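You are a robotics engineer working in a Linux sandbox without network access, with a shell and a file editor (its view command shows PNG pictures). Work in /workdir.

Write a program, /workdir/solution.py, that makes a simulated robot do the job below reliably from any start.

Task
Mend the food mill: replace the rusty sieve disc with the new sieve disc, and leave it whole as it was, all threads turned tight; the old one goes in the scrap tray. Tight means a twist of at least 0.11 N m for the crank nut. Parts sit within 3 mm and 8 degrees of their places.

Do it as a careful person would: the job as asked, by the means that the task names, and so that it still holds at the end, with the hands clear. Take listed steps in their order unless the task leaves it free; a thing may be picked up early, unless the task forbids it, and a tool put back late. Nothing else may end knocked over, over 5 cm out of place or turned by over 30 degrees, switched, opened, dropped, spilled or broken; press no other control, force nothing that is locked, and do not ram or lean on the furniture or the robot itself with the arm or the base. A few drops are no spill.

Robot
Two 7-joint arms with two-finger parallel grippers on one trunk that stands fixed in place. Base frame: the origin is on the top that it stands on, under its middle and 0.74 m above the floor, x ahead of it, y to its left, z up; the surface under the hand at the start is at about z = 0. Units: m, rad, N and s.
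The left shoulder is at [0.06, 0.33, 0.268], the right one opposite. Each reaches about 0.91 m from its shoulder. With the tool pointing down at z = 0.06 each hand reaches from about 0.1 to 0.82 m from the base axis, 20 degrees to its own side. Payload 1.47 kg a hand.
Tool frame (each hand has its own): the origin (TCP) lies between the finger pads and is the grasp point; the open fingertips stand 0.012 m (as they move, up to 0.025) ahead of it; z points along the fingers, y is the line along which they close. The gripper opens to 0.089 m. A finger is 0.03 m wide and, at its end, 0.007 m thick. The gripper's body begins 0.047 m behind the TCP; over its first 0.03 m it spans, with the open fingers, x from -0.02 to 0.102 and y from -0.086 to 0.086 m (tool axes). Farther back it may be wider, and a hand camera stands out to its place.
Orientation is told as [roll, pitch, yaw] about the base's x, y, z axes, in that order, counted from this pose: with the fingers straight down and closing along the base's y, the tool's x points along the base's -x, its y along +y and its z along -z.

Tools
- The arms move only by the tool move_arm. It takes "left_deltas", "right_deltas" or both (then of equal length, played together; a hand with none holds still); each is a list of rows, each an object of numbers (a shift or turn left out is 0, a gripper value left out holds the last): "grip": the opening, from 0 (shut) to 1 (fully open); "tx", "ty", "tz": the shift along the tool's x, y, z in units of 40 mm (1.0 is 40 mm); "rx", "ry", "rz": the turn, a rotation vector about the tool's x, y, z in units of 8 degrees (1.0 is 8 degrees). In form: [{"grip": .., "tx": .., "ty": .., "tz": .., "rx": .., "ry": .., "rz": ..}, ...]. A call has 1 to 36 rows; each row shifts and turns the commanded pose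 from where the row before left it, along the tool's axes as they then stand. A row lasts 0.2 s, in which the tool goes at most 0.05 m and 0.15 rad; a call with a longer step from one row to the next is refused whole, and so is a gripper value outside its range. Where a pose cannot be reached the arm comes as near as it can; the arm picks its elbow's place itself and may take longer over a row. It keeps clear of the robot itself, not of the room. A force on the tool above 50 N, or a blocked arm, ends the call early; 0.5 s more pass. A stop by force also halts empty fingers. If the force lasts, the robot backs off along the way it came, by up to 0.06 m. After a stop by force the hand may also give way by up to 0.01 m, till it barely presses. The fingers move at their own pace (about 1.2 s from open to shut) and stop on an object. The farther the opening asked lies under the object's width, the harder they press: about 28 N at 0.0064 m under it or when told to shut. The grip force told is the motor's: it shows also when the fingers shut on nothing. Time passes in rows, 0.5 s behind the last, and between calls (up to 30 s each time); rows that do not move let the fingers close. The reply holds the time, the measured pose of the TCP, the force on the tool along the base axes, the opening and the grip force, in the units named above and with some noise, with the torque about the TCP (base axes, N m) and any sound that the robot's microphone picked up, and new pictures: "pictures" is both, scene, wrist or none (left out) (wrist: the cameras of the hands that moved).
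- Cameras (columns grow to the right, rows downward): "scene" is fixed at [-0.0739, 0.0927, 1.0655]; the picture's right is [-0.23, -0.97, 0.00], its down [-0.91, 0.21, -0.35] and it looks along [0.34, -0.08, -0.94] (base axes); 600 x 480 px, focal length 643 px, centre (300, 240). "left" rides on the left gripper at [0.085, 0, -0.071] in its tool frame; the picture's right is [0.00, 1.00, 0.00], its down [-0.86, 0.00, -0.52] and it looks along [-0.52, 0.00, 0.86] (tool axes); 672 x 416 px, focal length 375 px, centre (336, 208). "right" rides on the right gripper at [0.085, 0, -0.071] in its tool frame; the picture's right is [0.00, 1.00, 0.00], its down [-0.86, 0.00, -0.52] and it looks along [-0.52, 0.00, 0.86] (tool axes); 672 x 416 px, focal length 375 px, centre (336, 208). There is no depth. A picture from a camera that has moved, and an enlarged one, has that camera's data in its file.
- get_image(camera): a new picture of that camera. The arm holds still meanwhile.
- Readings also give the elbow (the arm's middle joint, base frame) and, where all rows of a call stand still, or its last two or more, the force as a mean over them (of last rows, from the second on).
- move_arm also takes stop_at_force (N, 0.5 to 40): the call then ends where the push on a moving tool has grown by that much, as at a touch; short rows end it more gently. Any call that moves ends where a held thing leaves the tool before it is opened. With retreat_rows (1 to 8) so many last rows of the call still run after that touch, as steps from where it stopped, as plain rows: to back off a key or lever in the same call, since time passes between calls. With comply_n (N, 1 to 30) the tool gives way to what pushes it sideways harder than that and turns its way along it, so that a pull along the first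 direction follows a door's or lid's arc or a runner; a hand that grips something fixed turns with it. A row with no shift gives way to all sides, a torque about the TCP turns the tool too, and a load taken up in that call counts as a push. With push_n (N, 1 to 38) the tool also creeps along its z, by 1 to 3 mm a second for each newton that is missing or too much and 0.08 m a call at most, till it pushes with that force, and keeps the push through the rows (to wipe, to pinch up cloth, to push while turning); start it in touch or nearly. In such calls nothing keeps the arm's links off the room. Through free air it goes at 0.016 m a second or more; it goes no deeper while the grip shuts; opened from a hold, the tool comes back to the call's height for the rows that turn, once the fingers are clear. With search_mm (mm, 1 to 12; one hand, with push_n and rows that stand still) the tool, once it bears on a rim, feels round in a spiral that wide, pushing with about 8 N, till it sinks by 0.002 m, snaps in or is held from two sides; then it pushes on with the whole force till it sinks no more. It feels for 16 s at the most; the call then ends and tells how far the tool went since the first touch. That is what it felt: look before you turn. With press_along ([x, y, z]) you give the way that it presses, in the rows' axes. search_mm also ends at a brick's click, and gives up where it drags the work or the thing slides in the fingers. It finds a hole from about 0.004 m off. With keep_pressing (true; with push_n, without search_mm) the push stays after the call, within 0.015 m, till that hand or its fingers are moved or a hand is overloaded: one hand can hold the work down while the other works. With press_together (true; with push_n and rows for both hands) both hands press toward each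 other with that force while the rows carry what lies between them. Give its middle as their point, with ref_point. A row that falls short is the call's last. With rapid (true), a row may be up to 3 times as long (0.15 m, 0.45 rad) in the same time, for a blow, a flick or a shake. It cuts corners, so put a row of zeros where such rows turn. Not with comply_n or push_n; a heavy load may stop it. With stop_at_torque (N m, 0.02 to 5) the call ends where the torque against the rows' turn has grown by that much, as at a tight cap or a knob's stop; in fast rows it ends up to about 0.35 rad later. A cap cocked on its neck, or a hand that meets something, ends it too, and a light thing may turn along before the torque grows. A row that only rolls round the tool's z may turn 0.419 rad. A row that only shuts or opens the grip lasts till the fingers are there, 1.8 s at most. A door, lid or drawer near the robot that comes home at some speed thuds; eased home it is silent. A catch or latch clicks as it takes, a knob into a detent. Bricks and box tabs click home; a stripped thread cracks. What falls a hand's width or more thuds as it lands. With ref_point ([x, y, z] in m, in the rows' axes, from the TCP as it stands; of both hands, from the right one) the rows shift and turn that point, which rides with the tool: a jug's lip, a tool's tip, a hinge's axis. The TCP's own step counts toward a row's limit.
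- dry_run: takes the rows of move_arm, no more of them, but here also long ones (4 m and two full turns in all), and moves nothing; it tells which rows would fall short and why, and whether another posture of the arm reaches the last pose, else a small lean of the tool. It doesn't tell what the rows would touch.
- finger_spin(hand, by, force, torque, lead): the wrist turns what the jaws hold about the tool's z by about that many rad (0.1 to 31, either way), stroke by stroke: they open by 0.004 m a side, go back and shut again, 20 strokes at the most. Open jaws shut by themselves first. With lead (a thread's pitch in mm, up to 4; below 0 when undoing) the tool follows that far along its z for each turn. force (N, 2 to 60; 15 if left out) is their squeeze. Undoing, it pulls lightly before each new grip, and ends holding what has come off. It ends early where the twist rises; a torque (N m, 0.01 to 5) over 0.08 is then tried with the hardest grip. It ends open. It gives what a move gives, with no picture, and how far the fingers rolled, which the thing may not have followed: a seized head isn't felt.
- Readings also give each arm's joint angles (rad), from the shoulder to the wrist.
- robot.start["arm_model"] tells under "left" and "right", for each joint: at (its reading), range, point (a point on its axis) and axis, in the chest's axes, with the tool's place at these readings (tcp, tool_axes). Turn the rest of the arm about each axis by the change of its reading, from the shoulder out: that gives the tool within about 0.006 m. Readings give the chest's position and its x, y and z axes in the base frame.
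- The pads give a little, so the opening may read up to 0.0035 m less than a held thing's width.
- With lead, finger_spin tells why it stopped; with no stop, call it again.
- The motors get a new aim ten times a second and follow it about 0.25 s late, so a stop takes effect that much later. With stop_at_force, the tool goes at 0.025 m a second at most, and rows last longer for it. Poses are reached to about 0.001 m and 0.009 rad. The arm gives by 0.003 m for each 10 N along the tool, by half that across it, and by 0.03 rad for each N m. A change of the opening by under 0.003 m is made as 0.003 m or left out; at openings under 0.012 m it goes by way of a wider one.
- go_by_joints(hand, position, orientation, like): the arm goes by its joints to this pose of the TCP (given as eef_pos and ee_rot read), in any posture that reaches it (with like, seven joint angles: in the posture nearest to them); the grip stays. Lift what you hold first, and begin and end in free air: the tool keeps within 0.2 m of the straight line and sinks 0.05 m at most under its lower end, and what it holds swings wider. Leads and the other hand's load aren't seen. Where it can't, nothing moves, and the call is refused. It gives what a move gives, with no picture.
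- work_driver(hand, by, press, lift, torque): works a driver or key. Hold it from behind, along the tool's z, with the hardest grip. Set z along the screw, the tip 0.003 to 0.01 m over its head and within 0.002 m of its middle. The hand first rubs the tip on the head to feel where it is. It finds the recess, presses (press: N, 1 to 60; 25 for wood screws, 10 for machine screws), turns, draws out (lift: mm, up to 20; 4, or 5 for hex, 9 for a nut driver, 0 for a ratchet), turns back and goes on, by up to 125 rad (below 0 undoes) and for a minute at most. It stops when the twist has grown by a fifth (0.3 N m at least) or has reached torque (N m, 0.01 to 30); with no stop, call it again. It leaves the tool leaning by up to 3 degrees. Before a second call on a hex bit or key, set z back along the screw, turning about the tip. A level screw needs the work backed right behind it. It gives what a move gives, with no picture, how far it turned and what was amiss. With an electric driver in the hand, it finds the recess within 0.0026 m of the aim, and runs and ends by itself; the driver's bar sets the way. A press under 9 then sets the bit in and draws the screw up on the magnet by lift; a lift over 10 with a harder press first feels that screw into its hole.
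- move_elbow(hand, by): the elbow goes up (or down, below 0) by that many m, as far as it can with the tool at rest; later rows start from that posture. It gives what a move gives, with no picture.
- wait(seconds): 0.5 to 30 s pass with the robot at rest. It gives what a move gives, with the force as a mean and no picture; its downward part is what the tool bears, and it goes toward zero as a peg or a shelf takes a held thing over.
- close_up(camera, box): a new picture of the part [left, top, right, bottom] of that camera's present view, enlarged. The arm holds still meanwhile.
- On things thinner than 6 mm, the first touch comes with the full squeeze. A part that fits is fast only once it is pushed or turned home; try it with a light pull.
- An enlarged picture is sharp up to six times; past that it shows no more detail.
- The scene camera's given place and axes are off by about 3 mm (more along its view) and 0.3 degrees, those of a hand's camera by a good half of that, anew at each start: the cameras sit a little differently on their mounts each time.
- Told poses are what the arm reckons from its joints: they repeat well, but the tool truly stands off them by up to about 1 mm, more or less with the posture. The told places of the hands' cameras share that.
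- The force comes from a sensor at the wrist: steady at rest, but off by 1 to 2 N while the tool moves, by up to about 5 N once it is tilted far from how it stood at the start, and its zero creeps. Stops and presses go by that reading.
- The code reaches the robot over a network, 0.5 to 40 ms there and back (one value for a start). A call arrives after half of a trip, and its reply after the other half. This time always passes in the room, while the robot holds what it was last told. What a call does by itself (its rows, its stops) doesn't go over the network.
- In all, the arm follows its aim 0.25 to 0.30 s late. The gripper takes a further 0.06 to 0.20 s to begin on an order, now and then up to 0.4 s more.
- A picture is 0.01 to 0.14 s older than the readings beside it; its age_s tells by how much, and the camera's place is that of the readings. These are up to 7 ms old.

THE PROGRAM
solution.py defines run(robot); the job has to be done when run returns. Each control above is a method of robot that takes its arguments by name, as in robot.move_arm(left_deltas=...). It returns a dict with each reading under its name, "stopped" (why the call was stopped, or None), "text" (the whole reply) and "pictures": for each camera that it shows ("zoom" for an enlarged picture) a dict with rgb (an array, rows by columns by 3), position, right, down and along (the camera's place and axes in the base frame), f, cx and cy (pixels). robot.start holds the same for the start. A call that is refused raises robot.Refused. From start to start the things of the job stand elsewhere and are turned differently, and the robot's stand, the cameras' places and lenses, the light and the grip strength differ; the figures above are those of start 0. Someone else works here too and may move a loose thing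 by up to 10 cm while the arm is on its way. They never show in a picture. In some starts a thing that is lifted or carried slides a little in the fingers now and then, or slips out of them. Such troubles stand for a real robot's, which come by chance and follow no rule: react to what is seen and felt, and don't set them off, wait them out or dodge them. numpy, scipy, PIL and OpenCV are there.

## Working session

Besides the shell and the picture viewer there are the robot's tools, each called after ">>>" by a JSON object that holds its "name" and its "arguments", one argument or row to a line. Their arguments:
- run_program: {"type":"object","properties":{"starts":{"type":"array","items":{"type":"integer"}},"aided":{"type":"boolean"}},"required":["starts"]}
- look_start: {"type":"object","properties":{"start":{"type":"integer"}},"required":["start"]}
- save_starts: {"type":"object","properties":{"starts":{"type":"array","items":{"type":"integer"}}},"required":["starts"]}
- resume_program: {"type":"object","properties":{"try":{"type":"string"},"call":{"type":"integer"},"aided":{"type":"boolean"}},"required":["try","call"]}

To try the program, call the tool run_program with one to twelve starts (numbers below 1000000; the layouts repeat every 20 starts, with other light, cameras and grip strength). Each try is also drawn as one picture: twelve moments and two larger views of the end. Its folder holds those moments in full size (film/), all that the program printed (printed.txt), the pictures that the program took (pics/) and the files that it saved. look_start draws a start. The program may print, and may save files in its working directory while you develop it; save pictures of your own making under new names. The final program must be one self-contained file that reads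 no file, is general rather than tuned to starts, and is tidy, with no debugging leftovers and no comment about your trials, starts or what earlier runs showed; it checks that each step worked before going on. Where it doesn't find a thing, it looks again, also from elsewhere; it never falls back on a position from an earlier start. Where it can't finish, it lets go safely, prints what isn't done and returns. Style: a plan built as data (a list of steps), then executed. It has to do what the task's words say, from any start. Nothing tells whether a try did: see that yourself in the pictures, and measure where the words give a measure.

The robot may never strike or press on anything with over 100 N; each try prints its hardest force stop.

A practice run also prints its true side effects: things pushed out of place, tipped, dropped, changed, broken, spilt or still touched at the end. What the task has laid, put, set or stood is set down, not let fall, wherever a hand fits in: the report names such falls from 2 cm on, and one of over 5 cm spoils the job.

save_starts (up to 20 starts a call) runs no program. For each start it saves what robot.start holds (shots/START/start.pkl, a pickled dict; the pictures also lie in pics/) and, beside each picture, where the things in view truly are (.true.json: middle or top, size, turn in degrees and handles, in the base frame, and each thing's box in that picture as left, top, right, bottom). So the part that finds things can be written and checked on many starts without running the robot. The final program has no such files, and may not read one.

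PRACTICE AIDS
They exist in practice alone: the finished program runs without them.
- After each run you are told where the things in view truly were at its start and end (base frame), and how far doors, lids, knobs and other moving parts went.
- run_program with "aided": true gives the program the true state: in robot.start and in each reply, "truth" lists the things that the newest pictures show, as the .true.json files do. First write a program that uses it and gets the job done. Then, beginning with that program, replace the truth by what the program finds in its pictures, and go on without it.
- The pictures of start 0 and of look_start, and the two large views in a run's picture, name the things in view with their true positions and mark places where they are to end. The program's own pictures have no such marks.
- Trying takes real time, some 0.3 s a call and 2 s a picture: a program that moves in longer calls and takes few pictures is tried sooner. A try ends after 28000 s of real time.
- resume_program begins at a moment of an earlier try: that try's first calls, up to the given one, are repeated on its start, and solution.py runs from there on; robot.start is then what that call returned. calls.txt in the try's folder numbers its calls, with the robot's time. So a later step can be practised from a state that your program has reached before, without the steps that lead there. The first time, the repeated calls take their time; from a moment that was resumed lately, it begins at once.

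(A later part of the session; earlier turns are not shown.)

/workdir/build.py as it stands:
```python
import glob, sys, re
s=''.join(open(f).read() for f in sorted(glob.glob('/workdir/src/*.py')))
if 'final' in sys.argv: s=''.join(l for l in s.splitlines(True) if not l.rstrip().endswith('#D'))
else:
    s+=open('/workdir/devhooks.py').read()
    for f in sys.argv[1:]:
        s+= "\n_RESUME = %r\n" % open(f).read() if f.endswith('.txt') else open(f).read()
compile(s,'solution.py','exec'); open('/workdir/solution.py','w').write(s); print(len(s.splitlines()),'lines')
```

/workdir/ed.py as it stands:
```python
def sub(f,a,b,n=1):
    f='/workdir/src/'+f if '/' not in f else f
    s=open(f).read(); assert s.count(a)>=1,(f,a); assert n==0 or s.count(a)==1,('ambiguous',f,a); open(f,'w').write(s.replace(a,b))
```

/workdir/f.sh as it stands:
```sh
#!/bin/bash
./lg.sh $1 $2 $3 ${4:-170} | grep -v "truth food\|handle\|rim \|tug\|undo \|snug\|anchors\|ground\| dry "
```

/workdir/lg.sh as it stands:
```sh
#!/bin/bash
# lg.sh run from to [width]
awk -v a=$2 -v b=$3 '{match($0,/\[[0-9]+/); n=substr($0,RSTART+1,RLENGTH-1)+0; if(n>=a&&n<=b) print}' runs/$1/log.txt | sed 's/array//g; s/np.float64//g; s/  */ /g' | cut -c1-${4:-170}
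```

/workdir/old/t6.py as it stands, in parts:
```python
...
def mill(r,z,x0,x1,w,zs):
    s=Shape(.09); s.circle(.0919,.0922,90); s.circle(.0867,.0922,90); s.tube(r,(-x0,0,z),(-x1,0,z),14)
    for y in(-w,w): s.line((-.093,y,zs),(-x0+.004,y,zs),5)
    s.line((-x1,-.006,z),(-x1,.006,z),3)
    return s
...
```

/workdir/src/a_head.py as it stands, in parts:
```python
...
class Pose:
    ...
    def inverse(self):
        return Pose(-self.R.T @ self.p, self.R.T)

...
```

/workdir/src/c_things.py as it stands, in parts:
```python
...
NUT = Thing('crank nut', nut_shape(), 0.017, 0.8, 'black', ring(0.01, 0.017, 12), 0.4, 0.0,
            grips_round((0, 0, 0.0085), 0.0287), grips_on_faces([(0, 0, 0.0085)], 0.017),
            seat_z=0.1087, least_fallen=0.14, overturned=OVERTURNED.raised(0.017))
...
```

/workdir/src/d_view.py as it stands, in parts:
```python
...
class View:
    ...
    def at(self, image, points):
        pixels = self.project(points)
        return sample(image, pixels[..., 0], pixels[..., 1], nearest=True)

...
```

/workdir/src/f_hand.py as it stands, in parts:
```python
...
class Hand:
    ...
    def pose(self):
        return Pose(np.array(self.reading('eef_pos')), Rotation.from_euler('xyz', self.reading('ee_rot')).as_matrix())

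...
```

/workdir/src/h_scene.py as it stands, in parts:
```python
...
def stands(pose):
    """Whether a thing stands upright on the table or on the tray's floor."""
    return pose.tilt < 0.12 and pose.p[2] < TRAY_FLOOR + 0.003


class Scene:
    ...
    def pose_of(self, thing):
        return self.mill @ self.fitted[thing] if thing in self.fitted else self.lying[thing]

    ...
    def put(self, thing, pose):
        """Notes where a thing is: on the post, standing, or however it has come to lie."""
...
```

```bash
cd /workdir; ./lg.sh 064_start432 86 140 230; sed -n 86,135p runs/064_start432/calls.txt | cut -c1-200; ./lg.sh 064_start425 262 302 200
```

```text
 [86 168s] undo 34.885 [ 0.3994 -0.0441 0.1446] [1.1, -1.8, -0.5] 0.0275 -2.114
 [87 169s] tug 0.1455 [0.4, -0.2, -0.3] 0.0
 [88 170s] tug 0.1465 [0.0, 0.5, -0.3] 0.0
 [89 172s] tug 0.1473 [0.0, 0.4, -0.6] 0.0
 [90 173s] tug 0.1483 [0.2, 0.4, -0.5] 0.0
 [91 175s] tug 0.1495 [0.1, 0.3, -0.6] 0.0
 [92 176s] tug 0.1503 [0.0, 0.4, -0.4] 0.0
 [93 177s] STOP move_arm stopped in row 5 (right hand): the held thing left the tool; the commanded pose is now the measured one
 [93 177s] PRINT undo the crank nut and lay it aside: the crank nut slipped out of the fingers
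 [101 190s] rim 0.9617 [ 0.3993 -0.0437 0. ]
 [101 190s] handle 0.8958 -90.2395
 [101 190s] truth food mill bowl err mm [-0.2 0.6 0. ] yaw -90.2 -90.0 tilt 0.0 0 at [0.408, 0.007, 0.059]
 [101 190s] near crank 0.4271 [399.6 -43.4 96.9] -87.7393 [-0.5 14.5 -0. ] 2
 [101 190s] near paddle 0.7575 [398.6 -43.9 36. ] -88.1863 [ 0. 0. -0.] 1
 [101 190s] anchors 1863
 [101 190s] anchors 115
 [101 190s] fallen crank nut 0.29x346@(0.398,-0.044,0.117)/3 0.19x354@(0.399,-0.044,0.135)/175 -0.75x38@(0.556,0.004,0.019)/106
 [101 190s] truth crank nut err mm [-0.6 1.4 0. ] yaw 55.7 94.0 tilt 3.2 0 at [0.399, -0.045, 0.125]
 [101 190s] ===== undo the crank nut and lay it aside
 [102 190s] chosen right 0.0008 42 0 [ 0.3999 -0.0439 0.144 ] [ 2.8 -1.6 0. ] 5.113
 [105 210s] rim 0.9602 [ 0.3996 -0.0442 0. ]
 [105 210s] handle 0.7476 -90.3217
 [105 210s] truth food mill bowl err mm [0.1 0.1 0. ] yaw -90.3 -90.0 tilt 0.0 0 at [0.408, 0.007, 0.059]
 [108 214s] near crank nut 0.5405 [399.8 -44.9 116.5] 55.6194 [ 0. 1.2 -0. ] 1
 [108 214s] truth crank nut err mm [0.8 0.1 0. ] yaw 55.6 94.0 tilt 1.2 0 at [0.399, -0.045, 0.125]
 [110 217s] tug 0.1444 [0.0, 0.3, 0.8] 0.1
 [111 218s] tug 0.1444 [0.2, 0.7, -2.7] 0.1
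 [113 224s] loosened [ 0.3994 -0.044 0.1422] [-1.2, -1.0, -0.1] -0.18
 [114 227s] undo 34.885 [ 0.4 -0.0437 0.1453] [0.0, 0.2, 2.3] 0.0281 -2.761
 [115 228s] tug 0.1453 [0.2, 0.1, 0.2] 0.1
 [116 230s] tug 0.1462 [0.4, 0.2, -0.1] 0.1
 [117 231s] tug 0.148 [-0.1, 0.3, -0.1] 0.1
 [118 232s] tug 0.1489 [0.1, 0.2, -0.1] 0.1
 [119 234s] tug 0.1498 [0.2, 0.2, -0.2] 0.1
 [120 235s] tug 0.1507 [0.2, 0.2, -0.2] 0.1
 [121 237s] spot [ 0.34 -0.26 0. ] 0.2715
 [122 237s] chosen right 0.003 35 0 [ 0.34 -0.26 0.0275] [0. 0. 0.] 0.75
 [126 244s] held crank nut 0.6663 [ -1.7 0.8 -27.3] [-1.1 0.9 0. ] 0.0 | 0.6994 [ -3.3 0.7 -26.1] [-2.3 1.8 -0. ] -0.0021
 [126 244s] held crank nut 0.3113 [ 1.1 0.7 -10.3] [137.9 112.5 0. ] 2.4488 | 0.4173 [ -1. 0.8 -10.4] [-132.2 -104.9 -0. ] 3.9755
 [126 244s] held crank nut 0.4173 [ -1. 0.8 -10.4] [-132.2 -104.9 -0. ] 3.9755 | 0.4173 [ -1. 0.8 -10.4] [-132.2 -104.9 -0. ] 3.9755
 [126 244s] truth crank nut err mm [ 0.8 -0. -1.5] yaw -80.7 -98.0 tilt 1.5 3 at [0.338, -0.258, 0.1]
 [126 244s] ground 96 96
 [127 244s] chosen right 0.0064 35 0 [ 0.3405 -0.2612 0.0274] [-0. -1.5 -0. ] 0.7456
 [129 251s] contact True -0.0012 0.1848
 [132 254s] standing crank nut [(0.64, ([ 0.339, -0.261, 0. ]), 1.0)]
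 [132 254s] truth crank nut err mm [-0.4 0.4 -0.5] yaw -80.3 -97.0 tilt 0.0 0 at [0.339, -0.261, 0.009]
 [132 254s] ===== lift the crank off and lay it aside
 [133 254s] chosen right 0.0234 2 0 [ 0.3996 -0.0442 0.122 ] [0. 0. 0.] 2.276
 [136 259s] rim 0.821 [ 0.4007 -0.0428 0. ]
 [136 259s] truth food mill bowl err mm [0.4 1. 0. ] yaw -90.3 -68.0 tilt 0.0 0 at [0.389, 0.007, 0.059]
 [136 259s] near crank 0.743 [400.4 -41. 98.8] -65.3599 [-0.1 20.8 0. ] 2
 [136 259s] truth crank err mm [0.2 1.6 0.3] yaw -65.4 -66.0 tilt 20.8 21 at [0.415, -0.075, 0.103]
 [140 267s] near crank 0.7662 [400.5 -40.6 99.8] -65.6097 [-0.2 21.4 0. ] 1
 [140 267s] truth crank err mm [0.2 2. 0.9] yaw -65.6 -66.0 tilt 21.4 21 at [0.415, -0.075, 0.103]
86 167.8 s move_arm
87 169.2 s move_arm
88 170.5 s move_arm
89 171.8 s move_arm
90 173.2 s move_arm
91 174.6 s move_arm
92 175.9 s move_arm
93 177.1 s move_arm
94 178.3 s move_arm
95 181.2 s move_arm
96 182.8 s move_elbow
97 182.8 s get_image
98 186.6 s move_arm
99 186.6 s get_image
100 190.4 s move_arm
101 190.4 s get_image
102 206.1 s dry_run
103 207.9 s move_arm
104 209.6 s move_arm
105 209.7 s get_image
106 213.1 s move_arm
107 213.9 s move_arm
108 213.9 s get_image
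109 215.3 s move_arm
110 216.7 s move_arm
111 218.0 s move_arm
112 218.8 s move_arm
113 224.5 s move_arm
114 226.8 s move_arm
115 228.2 s move_arm
116 229.6 s move_arm
117 230.9 s move_arm
118 232.2 s move_arm
119 233.6 s move_arm
120 234.9 s move_arm
121 236.7 s move_arm
122 236.9 s dry_run
123 239.4 s move_arm
124 242.4 s move_arm
125 243.7 s move_arm
126 243.8 s get_image
127 244.2 s dry_run
128 245.5 s move_arm
129 250.6 s move_arm
130 251.8 s move_arm
131 253.7 s move_arm
132 253.8 s get_image
133 253.9 s dry_run
134 255.9 s move_arm
135 258.6 s move_arm
 [262 487s] held crank nut 0.7255 [ -0.8 -0.7 -27.7] [-0.0389 -0.6004 -0. ] -0.0002 | 0.7117 [ 0. -0.5 -28.4] [-0.0963 -0.0943 -0. ] 0.0002
 [262 487s] held crank nut 0.4236 [ 2.2 -0.7 -10.8] [ 6.2 -178.6 -0. ] 3.4759 | 0.4479 [ 1.6 -0.7 -8.4] [ -0.2 -168.6 -0. ] 7.5736
 [262 487s] held crank nut 0.4236 [ 2.2 -0.7 -10.8] [ 6.2 -178.6 -0. ] 3.4759 | 0.4633 [ 18.4 -0.7 -16. ] [ -0.4 -87.6 0. ] 7.8465
 [262 487s] truth crank nut err mm [ 0.6 -0.8 0.3] yaw -163.7 84.0 tilt 0.3 0 at [0.397, -0.067, 0.155]
 [262 487s] rim 0.8525 [ 0.3977 -0.0672 0. ]
 [262 487s] handle 0.8633 -61.6762
 [262 487s] truth food mill bowl err mm [ 0.3 -0.2 0. ] yaw -61.7 -61.0 tilt 0.0 0 at [0.38, -0.018, 0.059]
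 [265 493s] nut on post [ 0.3979 -0.0676 0.1159] [0.7, -0.5, 0.4]
 [267 502s] first stroke [ 0.3986 -0.0671 0.1151] [1.1, -2.0, 4.8] 2.601
 [268 503s] tug 0.1429 [2.1, -1.7, 2.3] 0.1
 [269 504s] tug 0.1429 [3.4, -0.5, 0.2] 0.1
 [270 506s] tug 0.1429 [4.0, -0.3, -1.7] 0.1
 [271 507s] tug 0.1429 [3.1, -0.7, -2.8] 0.1
 [272 508s] ===== turn the crank nut tight
 [275 520s] do 5.509 0.0 False [ 0.3972 -0.0665 0.141 ] 0.0 0.0281 2.754
 [278 531s] do 5.508 0.0 False [ 0.3979 -0.0666 0.1414] 0.0 0.0276 2.761
 [281 542s] do 5.509 0.0 False [ 0.396 -0.0647 0.1406] 0.01 0.0276 2.754
 [284 552s] do 5.509 0.0 False [ 0.3976 -0.0661 0.1391] 0.02 0.0276 2.763
 [287 567s] do 3.647 1.764 False [ 0.3973 -0.0667 0.1385] 0.01 0.0276 2.656
 [291 587s] do 0.0 5.406 True [ 0.3971 -0.0659 0.1376] -0.08 0.0276 1.977
 [294 595s] snug 0.08 0.0276 [-2.1, 1.4, 3.1] [ 0.3964 -0.0664 0.1371] 13.0087
 [295 596s] snug 0.11 0.0276 [-2.4, 0.9, 3.0] [ 0.3965 -0.0664 0.1371] 10.3154
 [296 597s] snug 0.12 0.0276 [-2.6, 0.9, 2.8] [ 0.3964 -0.0663 0.1371] 8.0805
 [297 598s] snug 0.15 0.0276 [-1.0, 2.9, 2.1] [ 0.3964 -0.0663 0.1371] 5.7322
 [298 600s] snug 0.17 0.0276 [-1.0, 2.6, 1.9] [ 0.3964 -0.0663 0.1371] 2.982
 [299 601s] ===== check that the mill is whole
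 [302 604s] rim 0.7972 [ 0.3975 -0.0665 0. ]
 [302 604s] handle 0.8241 -69.3117
 [302 604s] truth food mill bowl err mm [ 1. -0.6 0. ] yaw -69.3 -69.0 tilt 0.0 0 at [0.386, -0.015, 0.059]
```

```bash
cd /workdir; cat src/h_scene.py; cat devhooks.py
```

```text
# ---------------------------------------------------------------- knowing what is where

VIEWPOINTS = [((0.38, 0.30), 0.5), ((0.33, 0.22), 1.4), ((0.38, 0.5), 2.6)]     # place, mirrored for the right hand, and roll
MORE_VIEWPOINTS = [((0.36, 0.02), 0.9), ((0.26, 0.1), 4.4)]
SEARCH_PLACES = [(0.3, 0.0), (0.32, -0.35), (0.32, 0.35), (0.6, -0.3), (0.6, 0.3), (0.25, -0.62), (0.25, 0.62)]


def stands(pose):
    """Whether a thing stands upright on the table or on the tray's floor."""
    return pose.tilt < 0.12 and pose.p[2] < TRAY_FLOOR + 0.003


class Scene:
    """What is known of the things, and the ways of looking that keep it up to date."""

    def __init__(self, robot):
        link, self.table = Link(robot), Table()
        self.left, self.right = Hand(link, 'left', self.table), Hand(link, 'right', self.table)
        self.working = None     # the hand in use; the other one rests
        self.mill = None        # its pose, with the origin on the table
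        self.seats = {part: Pose(part.seat_z * UP) for part in (OLD_DISC, *STACK)}
        self.fitted = {}        # the parts on the post; their poses, like the seats, in the mill's frame
        self.lying = {}         # the poses of the loose things
        self.lost = {}          # the last known poses of the things that have to be looked for
        self.shunned = []       # places where something unknown lies

    def pose_of(self, thing):
        return self.mill @ self.fitted[thing] if thing in self.fitted else self.lying[thing]

    def middle_of(self, thing):
        return self.pose_of(thing).apply(thing.shape.middle)

    def neighbours(self, part, gap):
        """The other loose things that come within gap of the part's middle, nearest first."""
        gaps = {other: apart(self.middle_of(other), self.middle_of(part)) - other.radius for other in self.lying if other is not part}
        return sorted((other for other in gaps if gaps[other] < gap), key=gaps.get)

    def forget(self, thing):
        self.fitted.pop(thing, None)
        self.lying.pop(thing, None)

    def lose(self, thing, pose):
        self.forget(thing)
        self.lost[thing] = pose

    def put(self, thing, pose):
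        """Notes where a thing is: on the post, standing, or however it has come to lie."""
        self.forget(thing)
        self.lost.pop(thing, None)
        if apart(pose.p, self.mill.p) < 0.004 and pose.tilt < 0.45 and pose.p[2] > 0.02:
            self.fitted[thing] = self.mill.inverse() @ pose
        elif stands(pose):
            self.lying[thing] = Pose.at(at_height(pose.p, TRAY_FLOOR * self.over_tray(pose.p)), pose.yaw)
        else:
            self.lying[thing] = pose

    def over_tray(self, point, margin=0.0):
        return TRAY in self.lying and bool(np.abs(self.lying[TRAY].inverse().apply(point)[:2]).max() < 0.078 - margin)

    def over_mill(self, point):
        return apart(point, self.mill.p) < RIM_RADIUS + 0.01

    def in_the_way(self, hand, but=None):
        """The shapes, with their poses, that may hide something from this hand's camera."""
        shapes = [(part.shape, self.pose_of(part)) for part in self.fitted if part is not but]
        return shapes + [(RIM, self.mill)] + ([(hand.part.shape, hand.pose @ hand.hold)] if hand.part else [])

    def footprints(self, tall_only=False):
        circles = [(self.mill.p, RIM_RADIUS if tall_only else 0.11)]
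        circles += [(self.mill.apply([-x, 0, 0]), 0.015) for x in (0.11, 0.14, 0.17, 0.195)]
        circles += [(place, 0.02) for place in self.shunned if not tall_only]
        return circles + [(self.middle_of(thing), thing.radius) for thing in self.lying if thing is PADDLE or not tall_only]

    def relief(self, but=None):
        """What may be in the way; of a part on the post, only the loose things."""
        self.table.explain(self.footprints())
        things = self.lying if but in self.fitted else (*self.fitted, *self.lying)
        clouds = [self.pose_of(thing).apply(thing.shape.cloud) for thing in things if thing is not but]
        return Relief(self.table, np.vstack(clouds + [self.mill.apply(MILL_CLOUD)] * (but not in self.fitted)))

    # -------- looking

    def look(self, hand):
        picture = hand.link.call('get_image', camera=hand.name)['pictures'][hand.name]
        view = View(picture, hand.pose, hand.opening, hand.mount or Pose(), hand.palette)
        hand.palette = view.palette
        if not hand.part:
            self.table.take_in(view)
        log_view(self, hand, view)  #D
        return view

    def view_from(self, hand, pose):
        """A view from that pose, or from as near to it as the arm gets."""
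        with suppress(OutOfReach):
            hand.travel(pose, opening=None if hand.part else FULL_OPENING)
        return self.look(hand)

    def overviews(self, hand, viewpoints):
        return (self.view_from(hand, hand.over((x, y * hand.side), 0.42, roll, LOOK_DOWN)) for (x, y), roll in viewpoints)

    def views_round(self, hand, place, z):
        """Three views of the place, from different sides."""
        point = hand.base + np.clip(apart(place, hand.base), 0.26, 0.58) * heading(hand.bearing(place))
        rolls = (1.3, 3.1, 4.9) if hand.easy_roll < np.pi else (4.9, 3.1, 1.3)
        return (self.view_from(hand, hand.over(point, z, roll, 0.15 if z < 0.3 else 0.35)) for roll in rolls)

    def survey(self):
        views, middle = [], np.array([0.32, 0.0, 0.0])
        for viewpoints in (VIEWPOINTS, MORE_VIEWPOINTS):
            for hand in (self.left, self.right):
                self.use(hand, calibrated=False)
                views += self.overviews(hand, viewpoints)
            centre = find_rim(views, middle, 0.4)
            yaw = None if centre is None else find_handle(views, centre)
            found = {thing: max((find_standing(view, thing, middle, 0.6) for view in views), key=lambda fit: fit[0])[1]
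                     for thing in (TRAY, NEW_DISC)}
            if yaw is not None and all(found.values()):
                self.mill, self.lying = Pose.at(centre, yaw), found
                self.table.explain(self.footprints())
                return
        raise Trouble('the mill, the tray and the new disc are not all to be seen')

    def use(self, hand, calibrated=True):
        """Gets the other hand out of the way."""
        (self.left if hand is self.right else self.right).rest()
        self.working = hand
        if calibrated and hand.mount is None:
            self.calibrate(hand)

    def calibrate(self, hand):
        """Looks at the mill's rim from all sides, to learn how the camera sits on the hand."""
        views = []
        for roll, z in ((0.8, 0.24), (2.35, 0.175), (3.9, 0.22), (5.45, 0.175)):
            hand.travel(hand.over(self.mill.p, z, roll), opening=0.05)
            views.append(self.look(hand))
            if self.track_mill(hand, views[-1]) > 0.015:
                raise Trouble('the mill has moved')
        mount, centre = calibrate(views, self.mill.p)
        note('mount', hand.name, mount.p * 1e3, np.degrees(mount.lean), [round(quality([view], RIM, Pose(centre)), 2) for view in views])  #D
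        yaw = find_handle(views, centre)
        if yaw is None or min(quality([view], RIM, Pose(centre)) for view in views) < 0.6:
            raise Trouble('the views of the mill do not agree')
        hand.mount, self.mill = mount, Pose.at(centre, yaw)
        return views

    def study_mill(self):
        """Notes how the crank and the paddle stand, to put them back the same way."""
        hand = self.right
        self.use(hand, calibrated=False)
        views = self.calibrate(hand)
        self.fitted = {part: self.seats[part] for part in (OLD_DISC, NUT)}
        guesses = [self.mill @ Pose.at(CRANK.seat_z * UP, yaw) for yaw in yaws_of(CRANK, 0.08)]
        score, crank = locate(views, CRANK.shape, guesses, (0.002, 0.002, 0), FLAT, self.in_the_way(hand))
        note('crank', score, crank.p, np.degrees(crank.yaw))  #D
        if score < 0.36:
            raise Trouble('the crank is not to be seen on the mill')
        self.fitted[CRANK] = self.seats[CRANK] = Pose.at(CRANK.seat_z * UP, crank.yaw - self.mill.yaw)
        seats = [Pose.at(PADDLE.seat_z * UP, self.seats[CRANK].yaw + k * np.pi / 2) for k in range(4)]
        note('paddle', [round(quality(views, PADDLE.shape, self.mill @ seat, self.in_the_way(hand)), 2) for seat in seats])  #D
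        self.seats[PADDLE] = max(seats, key=lambda seat: quality(views, PADDLE.shape, self.mill @ seat, self.in_the_way(hand)))
        self.fitted[PADDLE] = self.seats[PADDLE]

    def track_mill(self, hand, view):
        """Brings the mill's pose up to date, with more views if need be; tells by how much its place changed."""
        before = self.mill.p
        centre = find_rim([view], before, 0.014, self.in_the_way(hand), depth=0.0 if hand.mount else 0.008)
        if centre is not None:
            yaw = find_handle([view], centre, self.in_the_way(hand))
            self.mill = Pose.at(centre, self.mill.yaw if yaw is None else yaw)
            compare('food mill bowl', self.mill)  #D
            return apart(centre, before)
        for view in chain(self.views_round(hand, before, 0.32), self.overviews(hand, VIEWPOINTS + MORE_VIEWPOINTS)):
            centre = find_rim([view], before, 0.25, self.in_the_way(hand)[-1:])
            yaw = None if centre is None else find_handle([view], centre, self.in_the_way(hand)[-1:])
            if yaw is not None:
                self.mill = Pose.at(centre, yaw)
                return np.inf
        raise Trouble('the mill is not to be seen')

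    def track(self, hand, view, thing):
        """Brings the pose of a standing or fitted thing up to date; tells by how much it changed."""
        if thing in self.fitted:
            return self.track_mill(hand, view)
        before = self.lying[thing]
        _, pose = find_standing(view, thing, before.p, 0.16, self.in_the_way(hand), before)
        if pose is None:
            self.lose(thing, before)
            self.seek(thing)
            return np.inf
        compare(thing.name, pose)  #D
        self.lying[thing] = pose if thing.period else Pose(pose.p, before.R)
        return apart(pose.p, before.p) + (0.03 * abs(wrap(pose.yaw - before.yaw, thing.period)) if thing.period else 0)

    def seek(self, thing):
        """Looks for a lost thing: closely where it was last, and then all over the table, until it is sure."""
        last, best = self.lost[thing], (0, None)
        for place, z in [(last.p, 0.24), (last.p, 0.42)] + [(at_height(place, 0.0), 0.42) for place in SEARCH_PLACES]:
            spare, pose = self.look_for(thing, place, z, last)
            for _ in range(3):
                if pose is not None and thing is not TRAY and (z > 0.3 or apart(pose.p, place) > 0.05):
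                    place, z = pose.p, 0.24
                    spare, pose = self.look_for(thing, place, z, pose)
            best = max(best, (spare, pose), key=lambda fit: fit[0])
            if spare > 0.1:
                break
        if best[1] is None:
            raise Trouble(f'the {thing.name} is not to be seen')
        compare(thing.name, best[1])  #D
        self.put(thing, best[1])

    def look_for(self, thing, place, z, guess):
        hand = min((self.left, self.right), key=lambda hand: hand.discomfort(place) + 0.05 * (hand is not self.working) - bool(hand.part))
        self.use(hand)
        outward = (place - self.mill.p) * (1, 1, 0)
        under_rim = 0.03 < np.linalg.norm(outward) < 0.16 and place[2] < 0.06 and not in_bowl(place - self.mill.p, 0.0)
        views = list(self.views_round(hand, self.mill.p + 0.17 * outward / np.linalg.norm(outward) if under_rim else place, z))
        if apart(place, self.mill.p) < 0.1:
            self.track_mill(hand, views[-1])
        return self.make_out(hand, views, thing, place, z, guess)

    def make_out(self, hand, views, thing, place, z, guess):
        for part in (CRANK, PADDLE):        # a knock may have turned them
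            if part in self.fitted and apart(place, self.mill.p) < 0.3:
                pose = find_near(views, part, self.pose_of(part), self.in_the_way(hand, but=part), loose=part is CRANK)
                if pose:
                    self.fitted[part] = Pose(self.fitted[part].p, self.mill.R.T @ pose.R)
        others = self.in_the_way(hand) + [(other.shape, pose) for other, pose in self.lying.items()]
        if thing is TRAY:
            return max((find_standing(view, thing, place, z, others) for view in views), key=lambda fit: fit[0])
        views = [view.kept_to(self.table.ground(), self.mill) for view in views]
        return find_fallen(views, thing, place, z, self.mill, others, self.table.headroom(), [guess, self.mill @ self.seats[thing]])

    def see_in_place(self, hand, view, part, loose=False):
        """Checks that the part is close to where it should be, and notes where exactly."""
        others = self.in_the_way(hand, but=part)
        pose = find_near([view], part, self.pose_of(part), others, loose)
        if pose is None and part in self.lying:     # one edge may rest on something
            pose = find_near([view], part, self.pose_of(part), others, loose=True)
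        if pose is None:
            self.lose(part, self.pose_of(part))
            raise Trouble(f'the {part.name} is not where it was expected')
        compare(part.name, pose)  #D
        if part in self.fitted:
            self.fitted[part] = self.mill.inverse() @ pose
        else:
            self.lying[part] = pose
        if part is CRANK and part in self.fitted:       # the paddle turns with it
            self.fitted[PADDLE] = Pose.at(PADDLE.seat_z * UP, self.fitted[CRANK].yaw + self.seats[PADDLE].yaw - self.seats[CRANK].yaw)
        return pose

    def see_hold(self, hand, view):
        """Notes how the part sits in the fingers; tells whether it could be seen."""
        hold = find_held(view, hand.part, hand.hold)
        hand.hold = hold or hand.hold
        compare(hand.part.name, hold and hand.pose @ hold)  #D
        return hold is not None




# ======== development hooks
import pickle as _pk, traceback as _tb, time as _time
np.set_printoptions(suppress=True, precision=4, linewidth=200)
_D = dict(n=0, t=0.0, truth={}, views=[], job=None, maps=[], pics=0)
_NAMES = {'new sieve disc': 'sieve disc', 'paddle': 'mill paddle', 'crank': 'mill crank'}
def _fmt(x):
    if isinstance(x, (float, np.floating)): return round(float(x), 4)
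    if isinstance(x, np.ndarray): return x.round(4 if np.abs(x).max() < 1 else 1)
    return x
import builtins as _bi
def note(*a):
    with open('log.txt', 'a') as f: _bi.print(f"  [{_D['n']} {_D['t']:.0f}s]", *map(_fmt, a), file=f)
def print(*a): _bi.print(f"[{_D['n']}]", *a); note('PRINT', *a)
def log_call(link, control, arguments, reply):
    _D['n'] += 1; _D['t'] = reply.get('t', _D['t'])
    if reply.get('stopped') and 'asked' not in reply['stopped']: note('STOP', control, reply['stopped'])
    for k in reply:
        if 'sound' in k or 'hear' in k: print('SOUND', reply[k])
    if control == 'dry_run' and 'fall short' in reply['text']: note('dry', reply['text'][:230].replace(chr(10), ' '))
    if control == 'get_image': _D['truth'] = {t['name']: t for t in reply.get('truth') or []}
def log_view(job, hand, view):
    _D['job'] = job
    P = lambda p: None if p is None else (p.p.copy(), p.R.copy())
    _D['views'].append(dict(n=_D['n'], hand=hand.name, pose=P(hand.pose), opening=hand.opening, mount=P(hand.mount), tint=hand.palette, part=hand.part and hand.part.name,
                            hold=P(hand.hold), mill=P(job.mill), fitted={k.name: P(v) for k, v in job.fitted.items()}, lying={k.name: P(v) for k, v in job.lying.items()}, truth=_D['truth'], joints=hand.reading('joint angles'), lost={k.name: P(v) for k, v in job.lost.items()}))
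    _pk.dump(_D['views'], open('views.pkl', 'wb'))
def log_map(job, spot, cost):
    note('spot', spot, cost)
    im = np.dstack([job.table.known * 200] * 3).astype(np.uint8)
    for c, r in job.footprints(): im[job.table.distance(c) < r] = (200, 100, 0)
    im[job.table.distance(spot) < 0.02] = (0, 0, 255)
    cv2.imwrite(f"map{_D['n']}.png", cv2.resize(im.transpose(1, 0, 2)[::-1, ::-1], None, fx=4, fy=4, interpolation=cv2.INTER_NEAREST))
def compare(name, pose):
    t = _D['truth'].get(_NAMES.get(name, name))
    if not t or 'centre' not in t or pose is None: return
    off = {'crank': (0.0317, 0, 0.0168), 'paddle': (0.009, 0, 0.034), 'food mill bowl': (-0.0513, 0.0085, 0.059), 'crank nut': (0, 0, 0.0085)}.get(name, (0, 0, 0.01))
    a = np.radians(t['yaw'])
    c = Pose.at(pose.p, a + (0 if name in ('crank', 'paddle', 'food mill bowl') else 0)).apply(off) if name != 'crank' else pose.apply(off)
    note('   truth', name, 'err mm', ((c - t['centre']) * 1e3).round(1), 'yaw', round(np.degrees(pose.yaw), 1), t['yaw'], 'tilt', round(np.degrees(pose.tilt), 1), t['tilt'], 'at', t['centre'])
_run = run
def run(robot):
    try: _run(robot)
    except Exception: _tb.print_exc(); print(_tb.format_exc())
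    note('end')
import io as _io, base64 as _b64, zlib as _zl
_THINGS = {t.name: t for t in (TRAY, OLD_DISC, NEW_DISC, PADDLE, CRANK, NUT)}
_RESUME = None
def trace(e):
    if not isinstance(e, Trouble): print(_tb.format_exc())
def snapshot(job, step, attempt=0):
    _D['step'] = step
    class P(_pk.Pickler):
        def persistent_id(self, o):
            if isinstance(o, Thing): return ('T', o.name)
            if isinstance(o, Link): return ('L',)
            if isinstance(o, Hand): return ('H', o.name)
            if isinstance(o, Pose): return ('P', o.p.tolist(), o.R.tolist())
            if isinstance(o, Table): return ('M', np.packbits(o.known).tobytes())
    f = _io.BytesIO(); P(f).dump((PLAN.index(step) if step in PLAN else -1, _D['n'], job.__dict__, job.left.__dict__, job.right.__dict__))
    open(f"state_{_D['n']}.txt", 'w').write(_b64.b64encode(_zl.compress(f.getvalue())).decode())
def skip(job, number):
    global _RESUME
    if _RESUME is None: return False
    if isinstance(_RESUME, str):
        class U(_pk.Unpickler):
            def persistent_load(self, i):
                if i[0] == 'T': return _THINGS[i[1]]
                if i[0] == 'L': return job.left.link
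                if i[0] == 'H': return hands[i[1]]
                if i[0] == 'P': return Pose(np.array(i[1]), np.array(i[2]))
                t = Table(); t.known = np.unpackbits(np.frombuffer(i[1], np.uint8))[:t.known.size].reshape(t.known.shape).astype(bool); return t
        hands = dict(left=job.left, right=job.right)
        _RESUME, _D['n'], j, l, r = U(_io.BytesIO(_zl.decompress(_b64.b64decode(_RESUME)))).load()
        job.__dict__.update(j); job.left.__dict__.update(l); job.right.__dict__.update(r); job.left.table = job.right.table = job.table
    if number < _RESUME: return True
    _RESUME = None
    return False
_FITS = []
def note_fit(score, count=None, pose=None, rests=True):
    if pose is not None: return _FITS.append((score, count, pose)) if rests else None
    L = sorted(_FITS, key=lambda f: -(f[0] - score) * f[1]); _FITS.clear(); out = []
    for s, c, p in L:
        if all(np.linalg.norm(p.p - q.p) > 0.008 or np.linalg.norm(p.R[:, 2] - q.R[:, 2]) > 0.5 for _, _, q in out): out.append((s, c, p))
    return ' '.join(f"{s:.2f}x{c:.0f}@({p.p[0]:.3f},{p.p[1]:.3f},{p.p[2]:.3f})/{np.degrees(p.tilt):.0f}" for s, c, p in out[:3])
```

```bash
cd /workdir; ls runs/064_start432/state_*; python3 - <<'E'
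from ed import sub
sub('h_scene.py', """            self.fitted[thing] = self.mill.inverse() @ pose
        elif stands(pose):""", """            self.fitted[thing] = self.mill.inverse() @ (pose if pose.tilt > 0.12 else Pose.at(pose.p, pose.yaw))
        elif stands(pose):""")
E
cat > xflat.py <<'E'

_skip0 = skip
def skip(job, number):
    first = isinstance(_RESUME, str)
    r = _skip0(job, number)
    if first: job.put(NUT, job.pose_of(NUT))
    if number >= 4: raise SystemExit
    return r
E
sed -i 's/    if number >= 4: raise SystemExit/    if number >= 4: return True/' xflat.py
python3 build.py runs/064_start432/state_101.txt xflat.py
```

```text
runs/064_start432/state_0.txt
runs/064_start432/state_101.txt
runs/064_start432/state_132.txt
runs/064_start432/state_156.txt
runs/064_start432/state_16.txt
runs/064_start432/state_184.txt
runs/064_start432/state_231.txt
runs/064_start432/state_24.txt
runs/064_start432/state_258.txt
runs/064_start432/state_280.txt
runs/064_start432/state_307.txt
runs/064_start432/state_327.txt
runs/064_start432/state_355.txt
runs/064_start432/state_360.txt
2360 lines
```

>>> {"name": "resume_program", "arguments": {
  "try": "runs/064_start432",
  "call": 101,
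  "aided": true
}}

```text
start 432: the program ran to its end; ended at 281 s after 56 calls; force stops 0; side effects: none; picture: runs/065_start432/film.png
truly, at the start (base frame, m): food mill bowl middle [0.407, 0.007, 0.059], turned -90.0 degrees; sieve disc middle [0.116, -0.158, 0.01], turned -53.0 degrees; mill paddle middle [0.399, -0.053, 0.07], turned -90.0 degrees; mill crank middle [0.399, -0.077, 0.11], turned -90.0 degrees; crank nut middle [0.399, -0.044, 0.117], turned -90.0 degrees; rusty sieve disc middle [0.399, -0.044, 0.042], turned -90.0 degrees; scrap tray inside top [0.3, 0.27, 0.004], turned -90.0 degrees; scrap tray middle [0.3, 0.27, 0.01], turned -90.0 degrees; leaflet middle [0.649, 0.078, 0.133], turned -97.0 degrees
truly, at the end (base frame, m): food mill bowl middle [0.408, 0.007, 0.059], turned -90.0 degrees; sieve disc middle [0.116, -0.158, 0.01], turned -53.0 degrees; mill paddle middle [0.399, -0.053, 0.07], turned -88.0 degrees; mill crank middle [0.437, -0.331, 0.017], turned 170.0 degrees; crank nut middle [0.34, -0.26, 0.009], turned 51.0 degrees; rusty sieve disc middle [0.399, -0.045, 0.042], turned -90.0 degrees; scrap tray inside top [0.3, 0.27, 0.004], turned -90.0 degrees; leaflet middle [0.649, 0.078, 0.133], turned -97.0 degrees
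[157] The mill is mended.
```

```bash
cd /workdir; ./lg.sh 065_start432 100 135 200
```

```text
 [101 0s] ===== undo the crank nut and lay it aside
 [102 0s] chosen right 0.0008 42 0 [ 0.3984 -0.0436 0.144 ] [0. 0. 0.] 5.1158
 [105 194s] rim 0.9667 [ 0.3994 -0.044 0. ]
 [105 194s] handle 0.7734 -90.3473
 [105 194s] truth food mill bowl err mm [-0.1 0.3 0. ] yaw -90.3 -90.0 tilt 0.0 0 at [0.408, 0.007, 0.059]
 [108 198s] near crank nut 0.5834 [399.8 -44.5 116.5] 55.5937 [0. 0. 0.] 1
 [108 198s] truth crank nut err mm [0.8 0.5 0. ] yaw 55.6 94.0 tilt 0.0 0 at [0.399, -0.045, 0.125]
 [111 202s] tug 0.1454 [0.0, 0.2, -0.1] 0.0
 [112 204s] tug 0.1459 [0.1, 0.1, -0.3] 0.0
 [113 205s] tug 0.147 [-0.1, 0.0, -0.1] 0.0
 [114 206s] tug 0.1479 [0.1, -0.1, -0.2] 0.0
 [115 208s] tug 0.1488 [0.1, 0.0, -0.2] 0.0
 [116 209s] tug 0.1499 [0.0, 0.0, -0.1] 0.0
 [117 211s] spot [ 0.34 -0.26 0. ] 0.2715
 [118 211s] chosen right 0.0005 35 0 [ 0.34 -0.26 0.0275] [-0. 0. 0.] 5.1
 [122 218s] held crank nut 0.6375 [ -0. 0.2 -27.6] [-0.1876 0.1387 0. ] 0.0 | 0.6382 [ 0.8 0.2 -28.4] [ 0.2566 -0.2454 -0. ] 0.0
 [122 218s] held crank nut 0.3408 [ 2.9 0.2 -10.6] [145.2 104.7 -0. ] 1.3799 | 0.3908 [ -0. 0.2 -10.7] [-129. -103.5 0. ] -4.4889
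 [122 218s] held crank nut 0.3408 [ 2.9 0.2 -10.6] [145.2 104.7 -0. ] 1.3799 | 0.3908 [ -0. 0.2 -10.7] [-129. -103.5 0. ] -4.4889
 [122 218s] truth crank nut err mm [-0.2 -0.4 0.7] yaw 30.3 68.0 tilt 0.5 1 at [0.34, -0.26, 0.098]
 [122 218s] ground 96 96
 [123 218s] chosen right 0.0 35 0 [ 0.3401 -0.2602 0.0276] [ 0.0085 -0.2332 0. ] 5.3993
 [125 225s] contact True 0.0006 0.2562
 [128 228s] standing crank nut [(0.67, ([ 0.34, -0.26, 0. ]), 1.0)]
 [128 228s] truth crank nut err mm [-0.1 0.4 -0.5] yaw 13.4 51.0 tilt 0.0 0 at [0.34, -0.26, 0.009]
 [128 228s] ===== lift the crank off and lay it aside
 [129 228s] chosen right 0.0625 2 0 [ 0.3994 -0.044 0.122 ] [0. 0. 0.] 2.277
 [132 237s] rim 0.8466 [ 0.3994 -0.0438 0. ]
 [132 237s] truth food mill bowl err mm [-0.1 0.5 0. ] yaw -90.3 -90.0 tilt 0.0 0 at [0.408, 0.007, 0.059]
 [132 237s] near crank 0.761 [400. -44. 96.5] -87.6217 [ 0.3 15.7 0. ] 1
 [132 237s] truth crank err mm [ 0.4 -0. -0.9] yaw -87.6 -88.0 tilt 15.7 17 at [0.401, -0.079, 0.105]
```

```bash
cd /workdir; ./f.sh 064_start424 236 275 200; echo; ./f.sh 064_start431 104 215 170 | head -70
```

```text
 [237 442s] near paddle 0.6129 [306. -34. 36.2] -95.0859 [ 0.0718 -0.8085 -0. ] 1
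 [237 442s] truth paddle err mm [ 1.2 -0. 0.2] yaw -95.1 -95.0 tilt 0.8 0 at [0.304, -0.043, 0.07]
 [237 442s] ===== put the crank back
 [238 442s] chosen right 0.0044 2 0 [ 0.4718 -0.4179 0.028 ] [0. 0. 0.] 2.1635
 [246 458s] standing crank [(0.83, ([ 0.472, -0.418, 0. ]), 1.0)]
 [246 458s] truth crank err mm [ 0.8 1. -0.2] yaw -136.1 -136.0 tilt 0.0 0 at [0.448, -0.441, 0.017]
 [249 463s] near crank 0.0303 [ 477.4 -411.6 0. ] -49.0034 [ 0. 0. -0.] 2
 [249 463s] near crank 0.0352 [ 477.1 -411.7 -3.4] -48.4448 [ 0.079 -0.1095 -0. ] 2
 [249 463s] PRINT put the crank back: the crank is not where it was expected
 [256 483s] fallen crank 0.83x314@(0.488,-0.471,0.000)/2 0.61x303@(0.489,-0.470,0.016)/163 -0.30x0@(0.306,-0.034,0.094)/0
 [262 497s] fallen crank 0.86x317@(0.489,-0.470,0.001)/2 0.63x303@(0.489,-0.470,0.015)/164 -0.30x0@(0.306,-0.034,0.094)/0
 [262 497s] truth crank err mm [0. 0.8 0.9] yaw -117.3 -117.0 tilt 1.8 0 at [0.474, -0.499, 0.017]
 [267 510s] near paddle 0.5502 [306.3 -34.3 34.7] -95.3923 [0.5491 0.1172 0. ] 1
 [267 510s] truth paddle err mm [ 1.5 -0.3 -1.3] yaw -95.4 -95.0 tilt 0.6 0 at [0.304, -0.043, 0.07]
 [267 510s] ===== put the crank back
 [268 510s] chosen right 0.0153 2 0 [ 0.4888 -0.4705 0.028 ] [ 0. 0. -0.] 1.7299

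 [105 198s] near crank 0.7783 [249.2 -36.2 97.5] -93.957 [ 0.5 14.2 0. ] 1
 [105 198s] truth crank err mm [-0.3 0.1 -0. ] yaw -94.0 -94.0 tilt 14.2 15 at [0.247, -0.071, 0.106]
 [108 204s] STOP move_arm stopped in row 11 (right hand): the held thing left the tool; the commanded pose is now the measured one
 [108 204s] PRINT lift the crank off and lay it aside: the crank slipped out of the fingers
 [115 216s] near paddle 0.5872 [248.9 -36.4 36. ] -87.0804 [ 0. 0. -0.] 1
 [115 216s] fallen crank 0.58x311@(0.294,-0.055,0.054)/166 0.18x255@(0.296,-0.091,0.096)/100 0.19x282@(0.288,-0.106,0.094)/102
 [115 216s] truth crank err mm [ 0.5 -1.8 0. ] yaw -9.2 -154.0 tilt 166.1 165 at [0.262, -0.067, 0.045]
 [115 216s] none right 0 0 0
 [130 260s] mount left [ 0.3 1.8 -3.3] [-0.017 0.0889 0. ] [0.88, 0.95, 0.96, 0.87]
 [130 260s] none left 0 0 0
 [135 274s] none right 0 0 0
 [135 274s] none left 0 0 0
 [136 274s] chosen right 0.1616 42 0 [ 0.2481 -0.0369 0.1 ] [0. 0. 0.] 2.2274
 [145 309s] near paddle 0.6284 [248. -35.9 36. ] -86.4846 [ 0. 0. -0.] 1
 [145 309s] truth paddle err mm [ 0.7 -0.9 -0. ] yaw -86.5 -86.0 tilt 0.0 0 at [0.248, -0.044, 0.07]
 [148 317s] spot [ 0.32 -0.43 0. ] 0.4217
 [149 317s] chosen right 0.0012 35 0 [ 0.3199 -0.4299 0.0622] [0.1146 0.4011 0. ] 2.2503
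 [153 326s] held paddle 0.6621 [ 0. 0.5 -64.1] [ 0.1179 0.1069 -0. ] -7.1715 | 0.6586 [ 0.1 0.3 -64.5] [-0.1261 0.4192 -0. ] -7.3832
 [153 326s] truth paddle err mm [ 0.8 -1.3 -0.2] yaw -174.0 -173.0 tilt 0.5 1 at [0.311, -0.43, 0.123]
 [154 326s] chosen right 0.0005 35 0 [ 0.32 -0.4296 0.0623] [-0.1509 -0.0507 0. ] 2.5513
 [156 334s] contact True 0.0024 0.2503
 [165 349s] fallen paddle 0.55x503@(0.320,-0.430,-0.000)/0 0.00x0@(0.249,-0.037,0.036)/0 0.04x10@(0.262,-0.061,0.063)/107
 [165 349s] truth paddle err mm [-0. -1.9 -0.2] yaw 169.1 170.0 tilt 0.4 0 at [0.311, -0.427, 0.034]
 [171 371s] fallen crank 0.07x207@(0.231,-0.101,0.093)/88 0.07x210@(0.237,-0.106,0.094)/86 0.06x229@(0.176,-0.074,0.096)/132
 [178 387s] fallen crank 0.44x136@(0.293,-0.470,0.019)/166 0.29x124@(0.293,-0.455,0.018)/15 0.19x114@(0.294,-0.467,0.003)/5
 [184 407s] fallen crank 0.71x305@(0.292,-0.471,0.017)/167 0.29x304@(0.294,-0.471,0.000)/8 -0.30x0@(0.250,-0.038,0.094)/0
 [184 407s] truth crank err mm [ 0.1 -0.9 -1.4] yaw -114.9 93.0 tilt 166.9 165 at [0.291, -0.436, 0.009]
 [184 407s] none right 0 0 0
 [185 407s] chosen right 5.1622 99 0 [ 0.2872 -0.389 0.0293] [ 3.2 0.7 -0. ] 1.2608
 [191 433s] spot [ 0.44 -0.17 0. ] 0.697
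 [192 433s] chosen right 3.681 490 0 [ 0.4362 -0.1602 0.098 ] [-1.3 62.9 0. ] 1.5256
 [197 443s] held crank 0.5808 [ 85.6 -0.9 -10.5] [ -1.8 -168.6 -0. ] -0.9728 | 0.5241 [ 90.6 -0.2 -47.6] [ 0.5 -146.2 -0. ] -2.8641
 [197 443s] held crank 0.5808 [ 85.6 -0.9 -10.5] [ -1.8 -168.6 -0. ] -0.9728 | 0.5241 [ 90.6 -0.2 -47.6] [ 0.5 -146.2 -0. ] -2.8641
 [197 443s] truth crank err mm [-1. -1.6 -4.2] yaw -61.3 117.0 tilt 105.5 103 at [0.438, -0.164, 0.137]
 [198 443s] chosen right 3.6926 490 0 [ 0.4359 -0.159 0.1007] [-0.6 63.1 -0. ] 1.5284
 [200 452s] contact True -0.0043 105.4879
```

```bash
cd /workdir; python3 build.py; rm -rf old/src_v14; cp -r src old/src_v14
```

```text
2350 lines
```

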